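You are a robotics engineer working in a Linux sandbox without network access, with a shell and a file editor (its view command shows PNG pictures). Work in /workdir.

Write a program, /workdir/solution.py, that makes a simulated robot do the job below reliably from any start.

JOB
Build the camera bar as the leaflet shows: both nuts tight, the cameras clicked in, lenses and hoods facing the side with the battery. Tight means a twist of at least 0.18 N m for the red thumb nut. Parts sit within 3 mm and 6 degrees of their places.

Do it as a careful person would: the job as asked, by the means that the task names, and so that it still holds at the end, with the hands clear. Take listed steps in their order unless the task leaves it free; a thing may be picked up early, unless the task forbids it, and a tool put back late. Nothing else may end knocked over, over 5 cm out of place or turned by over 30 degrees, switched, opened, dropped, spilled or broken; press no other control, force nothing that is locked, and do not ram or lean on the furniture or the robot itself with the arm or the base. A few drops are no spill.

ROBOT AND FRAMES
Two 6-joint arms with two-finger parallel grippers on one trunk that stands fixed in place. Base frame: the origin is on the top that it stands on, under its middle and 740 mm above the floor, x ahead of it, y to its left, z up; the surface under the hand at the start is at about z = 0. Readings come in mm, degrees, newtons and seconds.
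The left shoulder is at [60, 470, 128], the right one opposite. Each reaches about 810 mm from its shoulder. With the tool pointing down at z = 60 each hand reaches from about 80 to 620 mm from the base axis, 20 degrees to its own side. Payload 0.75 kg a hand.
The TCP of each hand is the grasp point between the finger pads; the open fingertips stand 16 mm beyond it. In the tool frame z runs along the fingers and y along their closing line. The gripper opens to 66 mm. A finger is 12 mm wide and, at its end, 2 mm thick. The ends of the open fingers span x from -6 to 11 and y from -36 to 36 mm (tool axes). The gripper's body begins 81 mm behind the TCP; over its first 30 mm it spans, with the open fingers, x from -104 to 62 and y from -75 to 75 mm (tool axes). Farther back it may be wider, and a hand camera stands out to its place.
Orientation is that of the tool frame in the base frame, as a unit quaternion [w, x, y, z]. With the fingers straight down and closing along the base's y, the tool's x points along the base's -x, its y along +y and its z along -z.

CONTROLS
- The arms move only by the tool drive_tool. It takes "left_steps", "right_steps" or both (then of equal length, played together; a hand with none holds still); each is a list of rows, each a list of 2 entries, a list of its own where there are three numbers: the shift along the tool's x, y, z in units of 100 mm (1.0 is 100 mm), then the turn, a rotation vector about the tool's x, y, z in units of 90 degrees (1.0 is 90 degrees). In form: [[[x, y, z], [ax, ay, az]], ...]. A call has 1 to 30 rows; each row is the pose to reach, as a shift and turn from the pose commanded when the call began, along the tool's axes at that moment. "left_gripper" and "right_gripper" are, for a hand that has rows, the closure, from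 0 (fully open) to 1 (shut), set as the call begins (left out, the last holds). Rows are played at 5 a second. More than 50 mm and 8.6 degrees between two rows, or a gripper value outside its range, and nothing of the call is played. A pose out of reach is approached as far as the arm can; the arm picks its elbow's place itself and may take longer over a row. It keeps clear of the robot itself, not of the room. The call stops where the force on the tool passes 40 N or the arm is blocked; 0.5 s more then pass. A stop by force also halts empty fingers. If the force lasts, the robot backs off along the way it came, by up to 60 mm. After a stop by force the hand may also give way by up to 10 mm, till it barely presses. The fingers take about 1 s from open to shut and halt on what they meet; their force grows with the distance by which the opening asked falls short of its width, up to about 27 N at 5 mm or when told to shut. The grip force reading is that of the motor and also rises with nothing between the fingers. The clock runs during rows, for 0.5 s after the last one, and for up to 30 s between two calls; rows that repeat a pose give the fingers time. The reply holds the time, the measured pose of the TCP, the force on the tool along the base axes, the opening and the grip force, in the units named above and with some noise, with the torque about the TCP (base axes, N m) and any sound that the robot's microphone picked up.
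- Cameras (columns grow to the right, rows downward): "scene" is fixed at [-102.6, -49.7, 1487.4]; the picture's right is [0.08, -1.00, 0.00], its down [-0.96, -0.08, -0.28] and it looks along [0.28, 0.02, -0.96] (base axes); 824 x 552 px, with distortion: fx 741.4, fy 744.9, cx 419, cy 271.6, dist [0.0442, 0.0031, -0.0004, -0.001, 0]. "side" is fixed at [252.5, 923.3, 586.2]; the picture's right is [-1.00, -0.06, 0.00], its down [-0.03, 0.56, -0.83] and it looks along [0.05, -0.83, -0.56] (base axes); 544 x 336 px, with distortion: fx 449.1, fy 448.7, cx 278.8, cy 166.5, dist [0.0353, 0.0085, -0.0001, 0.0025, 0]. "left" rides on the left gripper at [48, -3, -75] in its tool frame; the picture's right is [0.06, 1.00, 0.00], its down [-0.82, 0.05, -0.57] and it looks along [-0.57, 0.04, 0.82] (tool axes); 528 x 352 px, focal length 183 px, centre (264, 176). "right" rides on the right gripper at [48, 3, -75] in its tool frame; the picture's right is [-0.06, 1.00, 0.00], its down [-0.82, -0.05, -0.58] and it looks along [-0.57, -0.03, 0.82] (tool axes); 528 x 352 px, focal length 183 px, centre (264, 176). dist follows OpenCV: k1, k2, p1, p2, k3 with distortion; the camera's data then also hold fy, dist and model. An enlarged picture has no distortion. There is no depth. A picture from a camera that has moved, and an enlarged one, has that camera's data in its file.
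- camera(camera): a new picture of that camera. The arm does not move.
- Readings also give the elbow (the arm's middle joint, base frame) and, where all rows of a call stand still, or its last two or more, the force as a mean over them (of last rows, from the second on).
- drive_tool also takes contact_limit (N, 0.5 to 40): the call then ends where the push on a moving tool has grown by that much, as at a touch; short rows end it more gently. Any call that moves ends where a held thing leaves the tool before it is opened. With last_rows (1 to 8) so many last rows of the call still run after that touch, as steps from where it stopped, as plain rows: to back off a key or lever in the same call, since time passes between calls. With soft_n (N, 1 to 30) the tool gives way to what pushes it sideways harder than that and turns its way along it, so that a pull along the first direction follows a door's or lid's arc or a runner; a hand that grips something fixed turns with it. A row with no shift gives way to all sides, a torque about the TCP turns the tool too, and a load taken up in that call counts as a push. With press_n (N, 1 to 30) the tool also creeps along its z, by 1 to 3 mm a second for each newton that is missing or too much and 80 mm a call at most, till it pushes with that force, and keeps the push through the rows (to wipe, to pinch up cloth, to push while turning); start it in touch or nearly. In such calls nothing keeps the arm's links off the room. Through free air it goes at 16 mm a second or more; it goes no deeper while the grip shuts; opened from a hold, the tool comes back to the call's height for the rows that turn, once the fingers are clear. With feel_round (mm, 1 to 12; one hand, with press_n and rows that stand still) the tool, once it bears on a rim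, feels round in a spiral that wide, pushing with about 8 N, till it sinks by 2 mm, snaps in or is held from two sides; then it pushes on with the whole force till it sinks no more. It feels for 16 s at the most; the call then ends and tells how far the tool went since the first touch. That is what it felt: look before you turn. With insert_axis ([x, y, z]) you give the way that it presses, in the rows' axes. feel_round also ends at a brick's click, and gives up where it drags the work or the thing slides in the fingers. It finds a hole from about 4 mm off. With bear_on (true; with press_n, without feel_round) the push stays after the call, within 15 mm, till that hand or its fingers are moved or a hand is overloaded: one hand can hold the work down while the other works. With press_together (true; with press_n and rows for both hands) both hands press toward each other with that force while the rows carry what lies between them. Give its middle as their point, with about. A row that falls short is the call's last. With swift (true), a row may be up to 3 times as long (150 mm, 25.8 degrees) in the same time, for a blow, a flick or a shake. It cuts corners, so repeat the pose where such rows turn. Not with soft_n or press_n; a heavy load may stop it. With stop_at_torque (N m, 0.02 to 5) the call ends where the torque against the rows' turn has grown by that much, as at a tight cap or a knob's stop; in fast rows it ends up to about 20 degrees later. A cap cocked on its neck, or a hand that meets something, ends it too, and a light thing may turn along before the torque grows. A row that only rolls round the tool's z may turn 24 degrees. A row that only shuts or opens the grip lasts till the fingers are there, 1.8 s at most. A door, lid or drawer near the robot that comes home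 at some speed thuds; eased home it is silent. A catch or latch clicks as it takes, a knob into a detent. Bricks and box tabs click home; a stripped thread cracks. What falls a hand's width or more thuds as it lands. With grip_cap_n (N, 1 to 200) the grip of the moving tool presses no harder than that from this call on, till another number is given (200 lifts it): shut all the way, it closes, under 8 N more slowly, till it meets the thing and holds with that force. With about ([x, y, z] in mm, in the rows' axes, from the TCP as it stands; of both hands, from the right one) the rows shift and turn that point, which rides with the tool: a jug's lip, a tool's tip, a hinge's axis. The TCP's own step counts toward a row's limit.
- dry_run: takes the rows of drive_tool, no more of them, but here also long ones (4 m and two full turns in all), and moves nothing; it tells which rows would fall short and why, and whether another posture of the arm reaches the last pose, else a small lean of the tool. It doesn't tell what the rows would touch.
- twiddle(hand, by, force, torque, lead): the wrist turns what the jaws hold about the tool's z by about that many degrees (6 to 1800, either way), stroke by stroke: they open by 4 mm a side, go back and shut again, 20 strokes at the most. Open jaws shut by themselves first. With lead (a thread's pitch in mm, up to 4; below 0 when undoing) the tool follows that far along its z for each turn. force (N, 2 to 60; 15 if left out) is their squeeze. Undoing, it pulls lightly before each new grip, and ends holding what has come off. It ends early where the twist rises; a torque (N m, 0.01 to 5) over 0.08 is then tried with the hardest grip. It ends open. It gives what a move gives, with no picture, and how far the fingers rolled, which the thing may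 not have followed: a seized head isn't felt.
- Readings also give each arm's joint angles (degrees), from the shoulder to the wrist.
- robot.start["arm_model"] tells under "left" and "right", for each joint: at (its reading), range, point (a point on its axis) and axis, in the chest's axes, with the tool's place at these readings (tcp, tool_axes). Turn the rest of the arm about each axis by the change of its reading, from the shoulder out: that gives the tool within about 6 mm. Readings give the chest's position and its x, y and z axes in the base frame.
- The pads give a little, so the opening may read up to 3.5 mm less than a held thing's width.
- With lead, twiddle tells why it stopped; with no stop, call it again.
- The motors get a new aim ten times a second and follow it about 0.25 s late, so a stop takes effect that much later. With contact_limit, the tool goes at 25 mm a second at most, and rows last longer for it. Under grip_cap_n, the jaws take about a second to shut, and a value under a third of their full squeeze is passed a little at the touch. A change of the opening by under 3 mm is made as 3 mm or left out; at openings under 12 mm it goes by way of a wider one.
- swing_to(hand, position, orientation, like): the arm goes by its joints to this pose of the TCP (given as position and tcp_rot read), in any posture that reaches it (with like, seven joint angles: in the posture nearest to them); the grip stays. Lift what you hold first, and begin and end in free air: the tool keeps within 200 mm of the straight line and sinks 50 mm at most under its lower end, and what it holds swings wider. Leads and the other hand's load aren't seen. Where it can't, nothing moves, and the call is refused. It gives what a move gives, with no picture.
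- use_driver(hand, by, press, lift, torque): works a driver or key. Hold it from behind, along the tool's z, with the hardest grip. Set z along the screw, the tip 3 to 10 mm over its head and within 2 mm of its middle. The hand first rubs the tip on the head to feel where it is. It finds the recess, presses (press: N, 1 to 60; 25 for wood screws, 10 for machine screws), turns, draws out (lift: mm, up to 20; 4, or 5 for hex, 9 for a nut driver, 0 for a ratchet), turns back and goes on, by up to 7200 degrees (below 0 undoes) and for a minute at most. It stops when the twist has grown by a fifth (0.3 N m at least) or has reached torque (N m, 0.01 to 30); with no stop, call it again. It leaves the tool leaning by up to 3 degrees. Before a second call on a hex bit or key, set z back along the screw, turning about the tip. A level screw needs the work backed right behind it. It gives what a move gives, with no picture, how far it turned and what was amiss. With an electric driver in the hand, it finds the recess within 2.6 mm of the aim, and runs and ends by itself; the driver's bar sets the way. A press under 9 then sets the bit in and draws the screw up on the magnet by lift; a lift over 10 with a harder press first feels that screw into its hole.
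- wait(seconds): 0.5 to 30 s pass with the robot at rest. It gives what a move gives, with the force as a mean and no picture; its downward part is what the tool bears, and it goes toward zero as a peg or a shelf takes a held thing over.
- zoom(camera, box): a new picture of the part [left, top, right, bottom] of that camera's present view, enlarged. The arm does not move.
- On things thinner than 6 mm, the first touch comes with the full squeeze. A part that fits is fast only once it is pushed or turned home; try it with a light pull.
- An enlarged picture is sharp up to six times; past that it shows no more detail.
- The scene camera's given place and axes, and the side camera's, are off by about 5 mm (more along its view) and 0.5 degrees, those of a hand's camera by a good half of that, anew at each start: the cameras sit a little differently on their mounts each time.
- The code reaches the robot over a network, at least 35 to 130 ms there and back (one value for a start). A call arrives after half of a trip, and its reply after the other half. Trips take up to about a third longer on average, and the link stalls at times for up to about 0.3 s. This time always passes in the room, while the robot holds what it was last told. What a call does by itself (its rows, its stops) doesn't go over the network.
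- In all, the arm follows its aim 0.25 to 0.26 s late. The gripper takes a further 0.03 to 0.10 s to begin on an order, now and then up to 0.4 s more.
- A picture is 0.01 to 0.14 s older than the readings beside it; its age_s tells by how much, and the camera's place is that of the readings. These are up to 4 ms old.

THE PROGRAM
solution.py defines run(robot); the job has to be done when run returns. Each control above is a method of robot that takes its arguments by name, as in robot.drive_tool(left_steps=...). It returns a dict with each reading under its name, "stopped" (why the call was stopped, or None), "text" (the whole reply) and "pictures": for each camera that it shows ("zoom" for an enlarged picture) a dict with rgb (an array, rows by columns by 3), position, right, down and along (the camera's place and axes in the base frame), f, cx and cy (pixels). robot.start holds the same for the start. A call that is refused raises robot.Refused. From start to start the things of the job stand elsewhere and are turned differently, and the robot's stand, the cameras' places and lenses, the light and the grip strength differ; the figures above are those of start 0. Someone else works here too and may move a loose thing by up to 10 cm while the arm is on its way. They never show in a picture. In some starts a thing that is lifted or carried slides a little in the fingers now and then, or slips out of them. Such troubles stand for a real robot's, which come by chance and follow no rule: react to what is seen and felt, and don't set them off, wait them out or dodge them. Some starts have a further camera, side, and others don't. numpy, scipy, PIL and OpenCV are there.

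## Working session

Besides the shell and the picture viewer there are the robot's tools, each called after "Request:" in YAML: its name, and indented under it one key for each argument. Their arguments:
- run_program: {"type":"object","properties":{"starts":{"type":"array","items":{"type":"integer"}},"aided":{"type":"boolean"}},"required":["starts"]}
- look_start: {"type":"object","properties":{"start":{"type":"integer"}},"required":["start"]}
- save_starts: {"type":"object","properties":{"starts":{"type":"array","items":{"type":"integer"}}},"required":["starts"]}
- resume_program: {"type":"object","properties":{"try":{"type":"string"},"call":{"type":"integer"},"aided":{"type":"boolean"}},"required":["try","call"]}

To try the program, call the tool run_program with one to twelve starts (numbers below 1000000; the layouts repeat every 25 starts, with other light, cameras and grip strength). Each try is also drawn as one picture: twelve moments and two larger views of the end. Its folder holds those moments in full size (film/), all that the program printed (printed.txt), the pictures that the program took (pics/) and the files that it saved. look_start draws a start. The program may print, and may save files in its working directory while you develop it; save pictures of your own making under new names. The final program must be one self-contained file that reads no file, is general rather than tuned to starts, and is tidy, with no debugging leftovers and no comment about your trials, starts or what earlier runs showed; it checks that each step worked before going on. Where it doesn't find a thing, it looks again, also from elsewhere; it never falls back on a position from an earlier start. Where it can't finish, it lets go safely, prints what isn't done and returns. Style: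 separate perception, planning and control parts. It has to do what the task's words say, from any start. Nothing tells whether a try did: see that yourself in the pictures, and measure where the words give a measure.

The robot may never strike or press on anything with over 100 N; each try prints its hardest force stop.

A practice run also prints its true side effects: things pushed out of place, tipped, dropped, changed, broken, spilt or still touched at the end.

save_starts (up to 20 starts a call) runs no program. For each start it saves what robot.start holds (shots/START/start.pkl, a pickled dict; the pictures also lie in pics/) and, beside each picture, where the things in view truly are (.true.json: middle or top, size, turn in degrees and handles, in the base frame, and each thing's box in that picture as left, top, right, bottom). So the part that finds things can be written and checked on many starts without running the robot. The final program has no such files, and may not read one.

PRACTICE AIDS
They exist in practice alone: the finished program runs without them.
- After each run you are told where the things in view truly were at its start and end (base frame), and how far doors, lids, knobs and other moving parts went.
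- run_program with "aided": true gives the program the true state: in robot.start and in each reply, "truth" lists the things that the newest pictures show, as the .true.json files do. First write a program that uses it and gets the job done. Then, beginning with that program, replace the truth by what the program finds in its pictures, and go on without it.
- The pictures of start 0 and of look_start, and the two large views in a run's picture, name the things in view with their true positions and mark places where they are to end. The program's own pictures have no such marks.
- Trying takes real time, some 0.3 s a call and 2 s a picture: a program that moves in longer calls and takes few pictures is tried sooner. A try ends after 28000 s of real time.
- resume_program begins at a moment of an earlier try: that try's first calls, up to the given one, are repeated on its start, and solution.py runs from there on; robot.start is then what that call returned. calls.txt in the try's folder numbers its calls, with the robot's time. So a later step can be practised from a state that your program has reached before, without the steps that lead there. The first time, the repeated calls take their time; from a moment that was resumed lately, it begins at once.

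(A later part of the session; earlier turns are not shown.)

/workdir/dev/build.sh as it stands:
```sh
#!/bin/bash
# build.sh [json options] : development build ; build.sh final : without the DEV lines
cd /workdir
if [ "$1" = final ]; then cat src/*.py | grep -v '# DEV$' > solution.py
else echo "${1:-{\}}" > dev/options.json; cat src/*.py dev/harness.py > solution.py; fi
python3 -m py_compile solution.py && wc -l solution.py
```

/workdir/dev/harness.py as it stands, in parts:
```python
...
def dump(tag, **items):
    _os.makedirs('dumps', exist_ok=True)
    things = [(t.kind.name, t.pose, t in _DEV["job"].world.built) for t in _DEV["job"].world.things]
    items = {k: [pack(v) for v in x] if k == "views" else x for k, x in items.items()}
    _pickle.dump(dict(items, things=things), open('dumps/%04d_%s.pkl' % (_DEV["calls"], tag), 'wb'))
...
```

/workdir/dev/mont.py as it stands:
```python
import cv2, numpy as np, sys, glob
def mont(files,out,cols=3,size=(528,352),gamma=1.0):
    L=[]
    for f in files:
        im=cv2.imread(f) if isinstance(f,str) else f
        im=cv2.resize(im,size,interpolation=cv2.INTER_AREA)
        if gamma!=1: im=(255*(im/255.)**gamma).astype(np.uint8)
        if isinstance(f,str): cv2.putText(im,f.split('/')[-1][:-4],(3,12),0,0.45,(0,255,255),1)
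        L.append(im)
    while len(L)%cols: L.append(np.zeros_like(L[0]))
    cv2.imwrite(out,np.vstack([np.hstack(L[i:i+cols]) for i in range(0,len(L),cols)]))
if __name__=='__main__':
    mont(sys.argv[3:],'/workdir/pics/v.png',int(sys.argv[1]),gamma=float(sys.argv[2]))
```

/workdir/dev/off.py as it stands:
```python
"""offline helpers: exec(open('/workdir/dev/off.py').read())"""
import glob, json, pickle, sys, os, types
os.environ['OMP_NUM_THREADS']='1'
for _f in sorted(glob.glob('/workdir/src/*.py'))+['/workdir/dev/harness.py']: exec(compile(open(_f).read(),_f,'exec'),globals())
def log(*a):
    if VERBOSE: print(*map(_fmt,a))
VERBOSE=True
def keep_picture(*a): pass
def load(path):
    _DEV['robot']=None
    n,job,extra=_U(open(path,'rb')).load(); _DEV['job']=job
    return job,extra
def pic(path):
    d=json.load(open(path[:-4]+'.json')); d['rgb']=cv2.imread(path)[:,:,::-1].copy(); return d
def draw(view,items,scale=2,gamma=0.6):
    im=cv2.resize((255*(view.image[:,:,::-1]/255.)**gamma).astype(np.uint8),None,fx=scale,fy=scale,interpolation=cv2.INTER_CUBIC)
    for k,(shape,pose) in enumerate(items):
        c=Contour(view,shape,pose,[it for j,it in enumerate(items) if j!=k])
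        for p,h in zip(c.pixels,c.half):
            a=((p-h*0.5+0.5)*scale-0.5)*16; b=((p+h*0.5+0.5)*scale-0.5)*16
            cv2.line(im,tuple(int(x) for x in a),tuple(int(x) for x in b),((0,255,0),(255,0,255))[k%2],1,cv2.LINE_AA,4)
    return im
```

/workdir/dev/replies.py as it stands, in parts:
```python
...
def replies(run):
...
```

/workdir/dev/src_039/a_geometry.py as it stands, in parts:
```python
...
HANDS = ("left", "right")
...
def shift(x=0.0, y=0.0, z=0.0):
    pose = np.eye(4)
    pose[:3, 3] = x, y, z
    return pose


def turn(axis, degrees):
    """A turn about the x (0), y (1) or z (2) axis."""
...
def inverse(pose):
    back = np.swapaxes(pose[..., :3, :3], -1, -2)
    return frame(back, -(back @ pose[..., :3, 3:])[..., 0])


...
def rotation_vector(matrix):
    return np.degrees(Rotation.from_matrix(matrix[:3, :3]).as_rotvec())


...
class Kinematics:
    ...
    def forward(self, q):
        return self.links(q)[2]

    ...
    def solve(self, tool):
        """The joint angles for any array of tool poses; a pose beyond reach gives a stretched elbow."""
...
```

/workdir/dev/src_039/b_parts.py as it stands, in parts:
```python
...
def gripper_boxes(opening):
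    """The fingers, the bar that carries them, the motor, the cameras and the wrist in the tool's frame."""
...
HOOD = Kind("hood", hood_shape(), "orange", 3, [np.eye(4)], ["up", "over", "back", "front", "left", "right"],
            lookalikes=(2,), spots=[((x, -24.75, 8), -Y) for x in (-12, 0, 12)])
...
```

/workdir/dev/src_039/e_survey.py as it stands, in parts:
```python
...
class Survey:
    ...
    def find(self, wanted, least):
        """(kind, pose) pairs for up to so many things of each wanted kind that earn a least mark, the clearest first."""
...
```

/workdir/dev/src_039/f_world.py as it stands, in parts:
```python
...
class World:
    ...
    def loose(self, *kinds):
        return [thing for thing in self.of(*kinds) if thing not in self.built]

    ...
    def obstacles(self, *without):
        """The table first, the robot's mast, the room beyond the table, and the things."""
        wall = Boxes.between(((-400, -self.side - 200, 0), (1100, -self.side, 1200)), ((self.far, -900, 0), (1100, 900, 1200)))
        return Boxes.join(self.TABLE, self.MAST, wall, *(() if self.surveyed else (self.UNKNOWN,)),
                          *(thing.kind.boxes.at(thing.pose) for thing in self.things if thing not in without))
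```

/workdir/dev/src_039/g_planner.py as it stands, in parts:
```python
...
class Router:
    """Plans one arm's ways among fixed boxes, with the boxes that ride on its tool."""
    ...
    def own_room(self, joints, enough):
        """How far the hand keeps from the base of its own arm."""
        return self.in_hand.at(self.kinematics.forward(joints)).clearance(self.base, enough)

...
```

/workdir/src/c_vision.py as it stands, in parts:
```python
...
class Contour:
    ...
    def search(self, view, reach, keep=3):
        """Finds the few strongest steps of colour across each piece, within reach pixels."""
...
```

```bash
cd /workdir; sed -n 2216p runs/039_start9/replies.txt | cut -c380-1400; python3 - <<'E'
import glob,re
for f in sorted(glob.glob('/workdir/runs/*/replies.txt')):
    n=0
    for l in open(f):
        if 'meet' in l and 'body' in l:
            n+=1
            if n<4:
                print(f.split('/')[3], re.findall(r'(?:left|right)_joint angles: \[[^\]]*\]',l), l[l.find('out of reach')-30:][:200].strip())
E
ls runs/039_start9/pics | tail -5; ls runs/039_start9/film
```

```text
 0.785, -0.616, 0.044] | right_wrist_force: [0.8, 1.1, 3.0] | right_ft_torque: [0.01, 0.21, -0.04] | right_width: 58.0 | right_finger_force: 0.0 | right_joint angles: [-10.0, -29.0, 0.0, 151.0, -8.9, 56.5, -109.1] | right_elbow: [-32.0, -454.0, 419.1] | right hand out of reach, approached as far as the arm can: row 5 (row 5: the arm would meet the robot's body; short by 5.0 mm and 0.0 degrees) | right joints allow a turn about the tool's z of: [0.0, -60.0] | chest position: [-0.0, 0.1, 128.0] | chest axes: [[1.0, 0.0, 0.0], [0.0, 1.0, 0.0], [0.0, 0.0, 1.0]]
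031_start0 ['left_joint angles: [114.4, -4.6, 0.0, 51.5, 28.0, 24.2, 4.4]', 'right_joint angles: [25.3, -29.8, 0.0, 33.9, -3.9, 29.2, 1.5]'] .1, 437.9, 432.0] | left hand out of reach, approached as far as the arm can: row 14 (row 14: the arm would meet the robot's body; short by 30.0 mm and 5.0 degrees) | right_position: [93.7, -461.4, 88
034_start9 ['left_joint angles: [8.2, -4.3, 0.0, 34.5, 0.3, 29.0, 1.5]', 'right_joint angles: [-10.5, -28.9, 0.0, 150.9, -8.5, 56.3, -109.5]'] , -453.1, 418.8] | right hand out of reach, approached as far as the arm can: row 1 (row 1: the arm would meet the robot's body; short by 3.0 mm and 0.0 degrees) | right joints allow a turn about the
034_start9 ['left_joint angles: [8.2, -4.3, 0.0, 34.5, 0.3, 29.0, 1.5]', 'right_joint angles: [-10.1, -29.7, 0.0, 150.9, -8.9, 57.3, -109.2]'] , -453.0, 417.9] | right hand out of reach, approached as far as the arm can: row 7 (row 7: the arm would meet the robot's body; short by 6.0 mm and 0.0 degrees) | right joints allow a turn about the
039_start9 ['left_joint angles: [8.2, -3.7, 0.0, 33.4, 0.1, 29.8, 1.7]', 'right_joint angles: [-10.3, -28.8, 0.0, 151.0, -8.6, 56.4, -109.3]'] , -453.2, 420.0] | right hand out of reach, approached as far as the arm can: row 5 (row 5: the arm would meet the robot's body; short by 5.0 mm and 0.0 degrees) | right joints allow a turn about the
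039_start9 ['left_joint angles: [7.8, -6.5, 0.0, 34.3, 0.9, 29.4, 1.3]', 'right_joint angles: [-10.0, -29.0, 0.0, 151.0, -8.9, 56.5, -109.1]'] , -454.0, 419.1] | right hand out of reach, approached as far as the arm can: row 5 (row 5: the arm would meet the robot's body; short by 5.0 mm and 0.0 degrees) | right joints allow a turn about the
039_start9 ['left_joint angles: [7.8, -6.5, 0.0, 34.3, 0.9, 29.4, 1.3]', 'right_joint angles: [-10.2, -28.7, 0.0, 150.9, -8.9, 56.5, -109.1]'] , -454.0, 420.2] | right hand out of reach, approached as far as the arm can: row 5 (row 5: the arm would meet the robot's body; short by 5.0 mm and 0.0 degrees) | right joints allow a turn about the
992_zoom.png
994_right.json
994_right.png
995_zoom.json
995_zoom.png
00_0s.png
01_64s.png
02_109s.png
03_215s.png
04_354s.png
05_563s.png
06_780s.png
07_1075s.png
08_1323s.png
09_1628s.png
10_1914s.png
11_2275s.png
```

```bash
cd /workdir; ls -d runs/*_start9 runs/*_start34 2>/dev/null; for r in runs/*_start9 runs/*_start34; do echo $r; grep "plan hood \[22\|MISHAP\|NOT DONE\|grip.* 49.5" $r/log.txt | head -14 | cut -c1-130; done; cat > dev/t37.py <<'E'
exec(open('/workdir/dev/off.py').read())
job,_=load('/workdir/runs/039_start9/state/1101.pkl'); w=job.world
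print(w.side,w.far); th=w.loose(HOOD)[0]; print(np.round(th.pose,2), th.options)
E
python3 dev/t37.py
```

```text
runs/008_start34
runs/034_start9
runs/039_start9
runs/034_start9
 144   plan hood [223.41 -525.31 13.5] right cost 7.2 relay tilt 5/4 end [290 -300 4] w 49.5
 147   plan hood [223.62 -523.16 14.34] right cost 7.4 relay tilt 4/4 end [290 -300 4] w 49.5
 154   grip 0.00 49.50 [-2.56 1.74 34.7 -0.16 0.23 -0.31]
 154 MISHAP the fingers did not shut on the hood 
 157 MISHAP the right arm has not arrived 
 159 MISHAP the right arm has not arrived 
 161 MISHAP the right arm has not arrived 
 163 MISHAP the right arm has not arrived 
 526 MISHAP the cradle is not where it was 
 616 MISHAP the cradle is not where it was 
 637 MISHAP the cradle is not where it was 
 659 MISHAP the cradle is not where it was 
 692 MISHAP the right hand was stopped (stopped in row 8 (right hand): the force on the tool passed its limit at 42 N (the reading
 712 MISHAP the camera is not where the hand should have it 
runs/039_start9
 144   plan hood [223.57 -525.23 13.5] right cost 16.6 relay tilt 5/4 end [290 -300 4] w 49.5
 147   plan hood [223.55 -523.11 13.98] right cost 16.8 relay tilt 4/4 end [290 -300 4] w 49.5
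 151 MISHAP the right hand was stopped (a pose is out of reach) 
 647 MISHAP the cradle does not go in 
 986   plan hood [223.64 -523.34 14.55] right cost 18.0 relay tilt 5/4 end [270 -240 4] w 49.5
1068   plan hood [223.64 -523.34 14.55] right cost 16.6 relay tilt 5/4 end [350 -340 4] w 49.5
1101   plan hood [223.64 -523.34 14.55] right cost 13.3 last tilt 5/5 end [138 7 174] w 49.5
1104   plan hood [223.62 -523.17 14.47] right cost 13.3 last tilt 4/5 end [138 7 174] w 49.5
1108 MISHAP the right hand was stopped (a pose is out of reach) 
1123   plan hood [223.65 -523.14 14.42] right cost 14.5 last tilt 5/5 end [139 8 175] w 49.5
1126   plan hood [223.73 -523.32 14.4] right cost 14.5 last tilt 4/5 end [139 8 175] w 49.5
1130 MISHAP the right hand was stopped (a pose is out of reach) 
1145   plan hood [223.78 -523.32 14.46] right cost 15.7 last tilt 5/5 end [139 8 175] w 49.5
1148   plan hood [223.81 -523.26 14.62] right cost 15.7 last tilt 4/5 end [139 8 175] w 49.5
runs/008_start34
588.0 666.7739601176913
[[   0.17    0.99    0.    223.63]
 [  -0.99    0.17    0.   -523.38]
 [   0.     -0.      1.      1.05]
 [   0.      0.      0.      1.  ]] [0, 1]grep: runs/008_start34/log.txt: No such file or directory
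```

View /workdir/runs/039_start9/film/11_2275s.png

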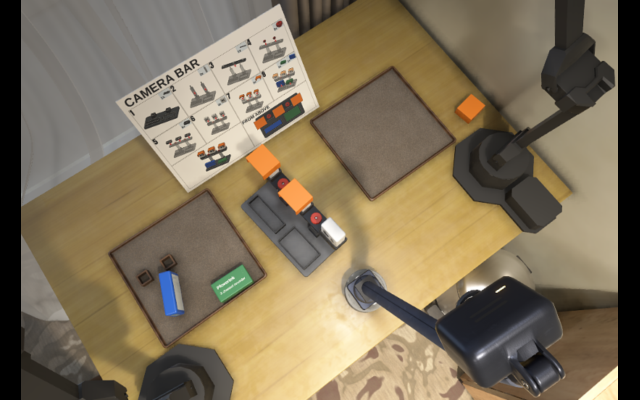

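```bash
cd /workdir; export OMP_NUM_THREADS=1; cat > dev/t38.py <<'E'
exec(open('/workdir/dev/off.py').read())
import re
job,_=load('/workdir/runs/039_start9/state/1101.pkl')
rows=[]
for f in sorted(glob.glob('/workdir/runs/03[4-9]*/replies.txt')):
    for l in open(f):
        for h in HANDS:
            m=re.search(h+r'_joint angles: (\[[^\]]*\])',l)
            if m:
                k=job.arms[h].nominal; q=np.array(eval(m.group(1)))[[0,1,3,4,5,6]]*k.senses
                rows.append((HANDS.index(h),"robot's body" in l and h+' hand out of' in l,*q))
rows=np.unique(np.round(np.array(rows,float),0),axis=0); print(len(rows))
for i,h in enumerate(HANDS):
    k=job.arms[h].nominal; r=rows[rows[:,0]==i]; R=Router(k,gripper_boxes(58),job.world.obstacles())
    room=R.own_room(r[:,2:],80.0)
    for j in np.argsort(room)[:400]:
        if r[j,1] or j%12==0 and room[j]<45: print(h,int(r[j,1]),r[j,2:],round(room[j],1),k.forward(r[j,2:])[:3,3].round())
E
python3 dev/t38.py | head -60
```

```text
9506
left 0 [-91. -18. 143.   1.  67.  12.] 40.9 [ 60. 302.  64.]
right 0 [  9. -37. 148. -19.  69. -87.] 9.0 [ 218. -506.  106.]
right 1 [ -3. -31. 152. -14.  58. -99.] 10.1 [ 217. -519.   66.]
right 1 [  5. -31. 153. -21.  58. -88.] 11.3 [ 222. -517.   67.]
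right 1 [  6. -31. 153. -21.  58. -87.] 11.6 [ 222. -514.   67.]
right 0 [ -14.  -24.  146.   -1.   57. -156.] 12.3 [ 244. -519.   68.]
right 1 [ -10.  -30.  151.   -9.   57. -109.] 13.3 [ 220. -525.   65.]
right 0 [ -10.  -34.  147.   -8.   66. -110.] 13.8 [ 215. -523.   95.]
right 1 [ -11.  -29.  151.   -8.   57. -110.] 13.8 [ 218. -524.   62.]
right 1 [ -11.  -29.  151.   -8.   56. -110.] 14.8 [ 221. -525.   62.]
right 1 [ -10.  -29.  151.   -9.   56. -109.] 15.3 [ 222. -525.   62.]
right 1 [ -10.  -29.  151.   -8.   56. -110.] 15.5 [ 222. -522.   62.]
right 1 [ -17.  -27.  150.   -3.   57. -119.] 22.5 [ 219. -528.   59.]
right 0 [  45.    4.  147.   53.   57. -143.] 34.5 [ 100. -241.   17.]
right 0 [ 69. -17. 142.  -9.  63. 108.] 40.2 [ 154. -304.   64.]
right 0 [  56.   -9.  145.    4.   51. -146.] 41.4 [ 161. -301.   20.]
```

```bash
cd /workdir; cat dev/harness.py | sed -n 1,200p | grep -n "fresh\|script" ; cat > dev/s10.py <<'E'
def script(job, extra):
    import pickle, re
    arm = job.arms["right"]; out = []
    for az in (0, 50):
      for z in (20, 60, 100):
        for yaw in (0, 45, 90, 135):
          for lean in (0, 20):
            sh = arm.nominal.shoulder[:3, 3]
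            poses = [shift(sh[0], sh[1], 0) @ turn(2, az) @ shift(r, 0, z) @ turn(1, 180 + lean) @ turn(2, yaw) for r in range(260, 110, -5)]
            steps = [inverse(arm.aim) @ p for p in poses]
            rows = [[(s[:3, 3] / 100).tolist(), (rotation_vector(s) / 90).tolist()] for s in steps]
            try:
                t = job.link.robot.dry_run(right_steps=rows)["text"]
            except Exception as e:
                t = "EXC " + str(e)
            out.append((az, z, yaw, lean, np.array(poses), t))
    pickle.dump(out, open("dry.pkl", "wb"))
    print(out[0][-1][:1500])
E
dev/build.sh '{"fresh":"/workdir/dev/s10.py"}'; grep -n -B2 -A10 '"fresh"' dev/harness.py
```

```text
77:        if _OPT.get("fresh"):
79:            exec(open(_OPT["fresh"]).read(), globals()); script(job, None); return
95:        if _OPT.get("script"): exec(open(_OPT["script"]).read(), globals()); script(job, extra)
3054 solution.py
75-    _DEV["robot"] = robot
76-    if robot.start.get("time", 1) < 0.5:
77:        if _OPT.get("fresh"):
78-            job = dev_begin(Job(robot)); job.persist(job.look_round); checkpoint("surveyed")
79:            exec(open(_OPT["fresh"]).read(), globals()); script(job, None); return
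80-        with contextlib.suppress(Halt): _run(robot)
81-        return
82-    _DEV["calls"], job, extra = _U(open(_OPT["resume"], 'rb')).load(); _DEV["job"] = job
83-    for old, new in zip(job.world.steps, leaflet_steps()):
84-        for k, v in vars(new).items():
85-            if k not in ("thing", "carriers", "fast") and (k not in vars(old) or k in ("place", "depth", "entry", "snug", "lean", "proud", "gate")): setattr(old, k, v)
86-    for s in job.world.steps:
87-        if "fast" not in vars(s): s.fast = s.thing is not None
88-    for o, k, v in ((job.world, "doubted", []), (job.world, "shunned", []), (job.link, "clicks", 0), (job.handler, "intent", None), (job.handler, "fumbles", 0), (job.world, "far", 720.0), (job.mover, "trails", dict.fromkeys(HANDS, ()))): vars(o).setdefault(k, v)
89-    job.look_round = lambda: None
```

Request:
run_program:
  starts: [9]

```text
start 9: the program ran to its end; ended at 201 s after 168 calls; force stops 0; side effects: none; picture: runs/040_start9/film.png
truly, at the start (base frame, mm): camera bar foot middle [243.0, 49.0, 20.0], turned -173.0 degrees; upright middle [340.0, 415.0, 67.0], turned -90.0 degrees; upright middle [340.0, 350.0, 67.0], turned -90.0 degrees; camera rail middle [412.0, 315.0, 15.0], turned -90.0 degrees; camera cradle middle [291.0, -214.0, 14.0], turned 92.0 degrees; sun hood middle [220.0, -524.0, 14.0], turned 99.0 degrees; camera cradle middle [398.0, -236.0, 14.0], turned -115.0 degrees; sun hood middle [348.0, -355.0, 18.0], turned 59.0 degrees; camera cradle middle [281.0, -380.0, 14.0], turned 89.0 degrees; sun hood middle [111.0, -291.0, 14.0], turned 24.0 degrees; bar battery middle [264.0, 377.0, 36.0], turned -111.0 degrees; green recorder middle [203.0, 250.0, 18.0],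 turned -92.0 degrees; red thumb nut middle [280.0, 270.0, 12.0], turned 17.0 degrees; red thumb nut middle [326.0, 519.0, 8.0], turned -85.0 degrees; bar camera middle [537.0, -347.0, 14.0], turned 118.0 degrees; bar camera middle [516.0, -257.0, 14.0], turned 60.0 degrees
truly, at the end (base frame, mm): camera bar foot middle [243.0, 49.0, 20.0], turned -173.0 degrees; upright middle [340.0, 415.0, 67.0], turned -90.0 degrees; upright middle [340.0, 350.0, 67.0], turned -90.0 degrees; camera rail middle [412.0, 315.0, 15.0], turned -90.0 degrees; camera cradle middle [291.0, -214.0, 14.0], turned 92.0 degrees; sun hood middle [220.0, -524.0, 14.0], turned 99.0 degrees; camera cradle middle [398.0, -236.0, 14.0], turned -115.0 degrees; sun hood middle [348.0, -355.0, 18.0], turned 59.0 degrees; camera cradle middle [281.0, -380.0, 14.0], turned 89.0 degrees; sun hood middle [111.0, -291.0, 14.0], turned 24.0 degrees; bar battery middle [264.0, 377.0, 36.0], turned -111.0 degrees; green recorder middle [203.0, 250.0, 18.0], turned -92.0 degrees; red thumb nut middle [280.0, 270.0, 12.0], turned 17.0 degrees; red thumb nut middle [326.0, 519.0, 8.0], turned -85.0 degrees; bar camera middle [537.0, -347.0, 14.0], turned 118.0 degrees; bar camera middle [516.0, -257.0, 14.0], turned 60.0 degrees
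right hand would fall short: row 26, 27, 28, 29, 30 (row 26: the arm would meet the robot's body; short by 3.0 mm and 0.0 degrees; no clear posture reaches the last pose from here)
```

```bash
cd /workdir; export OMP_NUM_THREADS=1; cat > dev/t39.py <<'E'
exec(open('/workdir/dev/off.py').read())
import re
job,_=load('/workdir/runs/039_start9/state/1101.pkl'); k=job.arms['right'].nominal
out=pickle.load(open('/workdir/runs/040_start9/dry.pkl','rb'))
R=Router(k,gripper_boxes(66),job.world.obstacles())
for az,z,yaw,lean,poses,t in out:
    m=re.search(r'row (\d+): ([^;]*)',t)
    if not m: print(az,z,yaw,lean,t[:60]); continue
    i=int(m.group(1))-1; q=k.solve(poses[i])
    print(az,z,yaw,lean,'r',260-5*i,m.group(2)[:40],q.round(),'own %.0f room %.0f'%(R.own_room(q,80.),k.room(q)))
E
python3 dev/t39.py
```

```text
0 20 0 0 r 135 the arm would meet the robot's body [  0. -28. 160.   0.  48.   0.] own 6 room 0
0 20 0 20 r 115 the arm would meet the robot's body [  0. -14. 153.   0.  61.   0.] own -3 room 7
0 20 45 0 r 170 the arm would meet the robot's body [  0. -19. 154.   0.  45.  45.] own 16 room 6
0 20 45 20 r 145 the arm would meet the robot's body [  0.  -8. 147.   0.  61.  45.] own 3 room 13
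0 20 90 0 r 165 the arm would meet the robot's body [  0. -20. 155.   0.  46.  90.] own 8 room 5
0 20 90 20 r 150 the arm would meet the robot's body [  0.  -7. 146.   0.  61.  90.] own 5 room 14
0 20 135 0 r 165 the arm would meet the robot's body [  0. -20. 155.   0.  46. 135.] own 11 room 5
0 20 135 20 r 145 the arm would meet the robot's body [  0.  -8. 147.   0.  61. 135.] own 4 room 13
0 60 0 0 r 120 the arm would meet the robot's body [  0. -40. 157.   0.  63.   0.] own -9 room 3
0 60 0 20 r 120 the arm would meet the robot's body [  0. -21. 148.   0.  73.   0.] own 19 room 12
0 60 45 0 r 155 the arm would meet the robot's body [  0. -30. 152.   0.  58.  45.] own 20 room 8
0 60 45 20 r 140 the arm would meet the robot's body [  0. -16. 145.   0.  72.  45.] own 19 room 15
0 60 90 0 r 160 the arm would meet the robot's body [  0. -29. 151.   0.  58.  90.] own 18 room 9
0 60 90 20 r 145 the arm would meet the robot's body [  0. -15. 144.   0.  72.  90.] own 29 room 16
0 60 135 0 r 150 the arm would meet the robot's body [  0. -32. 153.   0.  59. 135.] own 16 room 7
0 60 135 20 r 140 the arm would meet the robot's body [  0. -16. 145.   0.  72. 135.] own 19 room 15
0 100 0 0 r 115 the arm would meet the robot's body [  0. -46. 151.   0.  75.   0.] own 5 room 9
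0 100 0 20 r 115 the arm would meet the robot's body [  0. -27. 144.   0.  83.   0.] own 26 room 16
0 100 45 0 r 140 the arm would meet the robot's body [  0. -39. 148.   0.  71.  45.] own 10 room 12
0 100 45 20 every row is in reach
0 100 90 0 r 140 the arm would meet the robot's body [  0. -39. 148.   0.  71.  90.] own 6 room 12
0 100 90 20 every row is in reach
0 100 135 0 r 130 the arm would meet the robot's body [  0. -42. 150.   0.  72. 135.] own 0 room 10
0 100 135 20 every row is in reach
50 20 0 0 r 135 the arm would meet the robot's body [ 50. -28. 160.   0.  48.  -0.] own 5 room 0
50 20 0 20 r 115 the arm would meet the robot's body [ 50. -14. 153.  -0.  61.  -0.] own -6 room 7
50 20 45 0 r 170 the arm would meet the robot's body [ 50. -19. 154.   0.  45.  45.] own 16 room 6
50 20 45 20 r 150 the arm would meet the robot's body [ 50.  -7. 146.  -0.  61.  45.] own 9 room 14
50 20 90 0 r 170 the arm would meet the robot's body [ 50. -19. 154.   0.  45.  90.] own 11 room 6
50 20 90 20 r 150 the arm would meet the robot's body [ 50.  -7. 146.  -0.  61.  90.] own 3 room 14
50 20 135 0 r 160 the arm would meet the robot's body [ 50. -22. 156.  -0.  46. 135.] own 6 room 4
50 20 135 20 r 140 the arm would meet the robot's body [ 50.  -9. 148.  -0.  61. 135.] own -2 room 12
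50 60 0 0 r 120 the arm would meet the robot's body [ 50. -40. 157.   0.  63.  -0.] own -10 room 3
50 60 0 20 r 120 the arm would meet the robot's body [ 50. -21. 148.  -0.  73.  -0.] own 18 room 12
50 60 45 0 r 155 the arm would meet the robot's body [ 50. -30. 152.   0.  58.  45.] own 20 room 8
50 60 45 20 r 145 the arm would meet the robot's body [ 50. -15. 144.  -0.  72.  45.] own 30 room 16
50 60 90 0 r 160 the arm would meet the robot's body [ 50. -29. 151.  -0.  58.  90.] own 15 room 9
50 60 90 20 r 150 the arm would meet the robot's body [ 50. -14. 143.  -0.  72.  90.] own 32 room 17
50 60 135 0 r 150 the arm would meet the robot's body [ 50. -32. 153.  -0.  59. 135.] own 14 room 7
50 60 135 20 r 135 the arm would meet the robot's body [ 50. -17. 145.  -0.  72. 135.] own 14 room 15
50 100 0 0 r 115 the arm would meet the robot's body [ 50. -46. 151.  -0.  75.   0.] own 5 room 9
50 100 0 20 every row is in reach
50 100 45 0 r 140 the arm would meet the robot's body [ 50. -39. 148.  -0.  71.  45.] own 10 room 12
50 100 45 20 every row is in reach
50 100 90 0 r 145 the arm would meet the robot's body [ 50. -38. 148.  -0.  70.  90.] own 6 room 12
50 100 90 20 every row is in reach
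50 100 135 0 r 125 the arm would meet the robot's body [ 50. -43. 150.  -0.  73. 135.] own -5 room 10
50 100 135 20 every row is in reach
```

```bash
cd /workdir; grep -n "MISHAP\|battery\|NOT DONE" runs/039_start31/log.txt | cut -c1-170 | head -50; ls runs/039_start31/state | sort -n | tail -14 | tr '\n' ' '
```

```text
51:  91   found battery 1.00 [132.09 307.41 32] [-0 0 1]
922: 930 == checkpoint battery sim 1839 s, real 2126 s, cpu 177 s
923: 930   plan battery [132.09 307.41 32] left cost 9.3 last tilt 0/13 end [223 30 22] w 28
926: 934   inspect battery 0.84 77.67 [0.95 0.12 -0.05 0.18 -0.1 -0.31]
928: 934   plan battery [132.98 307.43 31.95] left cost 9.3 last tilt 0/13 end [223 30 22] w 28
929: 937   inspect battery 0.84 81.64 [0.05 -0.18 0.2 0.09 -0.03 -0.05]
937: 947    spots battery 0 [0.01 -0.01]
938: 947   plan battery [227.22 -131.94 170.05] left cost 4.0 relay tilt -/0 end [110 220 0] w 28
941: 948 MISHAP the left arm was stopped on its way (stopped in row 22 (left hand): the held thing left the tool; the commanded pose is now the measured one) 
952: 972   found battery 0.70 [117.34 115.78 14.29] [0 -1 -0]
953: 972 == checkpoint battery sim 1935 s, real 2241 s, cpu 212 s
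954: 972   plan battery [117.34 115.78 14.29] None
955: 972 MISHAP no battery can be taken as things lie 
961: 985   review battery 0.61
962: 985 == checkpoint battery sim 1952 s, real 2259 s, cpu 213 s
963: 985   plan battery [117.34 115.78 14.29] None
964: 985 MISHAP no battery can be taken as things lie 
969: 994   review battery 0.61
970: 994 == checkpoint battery sim 1952 s, real 2268 s, cpu 215 s
971: 994   plan battery [117.34 115.78 14.29] None
972: 994 MISHAP no battery can be taken as things lie 
977:1003   review battery 0.61
978:1003 == checkpoint battery sim 1952 s, real 2276 s, cpu 216 s
979:1003   plan battery [117.34 115.78 14.29] None
980:1003 MISHAP no battery can be taken as things lie 
985:1012   review battery 0.61
986:1012 == checkpoint battery sim 1952 s, real 2284 s, cpu 217 s
987:1012   plan battery [117.34 115.78 14.29] None
988:1012 MISHAP no battery can be taken as things lie 
993:1021   review battery 0.61
994:1021 == checkpoint battery sim 1952 s, real 2292 s, cpu 219 s
995:1021   plan battery [117.34 115.78 14.29] None
996:1021 MISHAP no battery can be taken as things lie 
1001:1030   review battery 0.61
1002:1030 == checkpoint battery sim 1952 s, real 2300 s, cpu 220 s
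1003:1030   plan battery [117.34 115.78 14.29] None
1004:1030 MISHAP no battery can be taken as things lie 
1009:1039   review battery 0.61
1010:1039 == checkpoint battery sim 1952 s, real 2307 s, cpu 222 s
1011:1039   plan battery [117.34 115.78 14.29] None
1012:1039 MISHAP no battery can be taken as things lie 
1013:1039 NOT DONE no try has worked Traceback (most recent call last):
822.pkl 840.pkl 854.pkl 872.pkl 915.pkl 930.pkl 972.pkl 985.pkl 994.pkl 1003.pkl 1012.pkl 1021.pkl 1030.pkl 1039.pkl 
```

```bash
cd /workdir; export OMP_NUM_THREADS=1; ls runs/039_start31/dbg | tail -12 | tr '\n' ' '; ls runs/039_start33/dbg | tail -12 | tr '\n' ' '; python3 dev/mont.py 3 1 runs/039_start31/dbg/0934_see.jpg runs/039_start31/dbg/0937_see.jpg runs/039_start31/dbg/094*_show.jpg $(ls runs/039_start33/dbg/*_seat.jpg | tail -1) $(ls runs/039_start2/dbg/*_seat.jpg | tail -1) $(ls runs/039_start4/dbg/*_see.jpg | tail -2) runs/039_start31/film/11*.png
```

```text
0898_see.jpg 0903_see.jpg 0906_see.jpg 0913_held.jpg 0917_aim.jpg 0920_aim.jpg 0925_aim.jpg 0930_seat.jpg 0934_see.jpg 0937_see.jpg 0944_held.jpg 0947_show.jpg 1072_held.jpg 1074_show.jpg 1077_held.jpg 1083_see.jpg 1087_see.jpg 1090_see.jpg 1096_held.jpg 1100_aim.jpg 1107_aim.jpg 1112_aim.jpg 1122_aim.jpg 1131_seat.jpg 
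```

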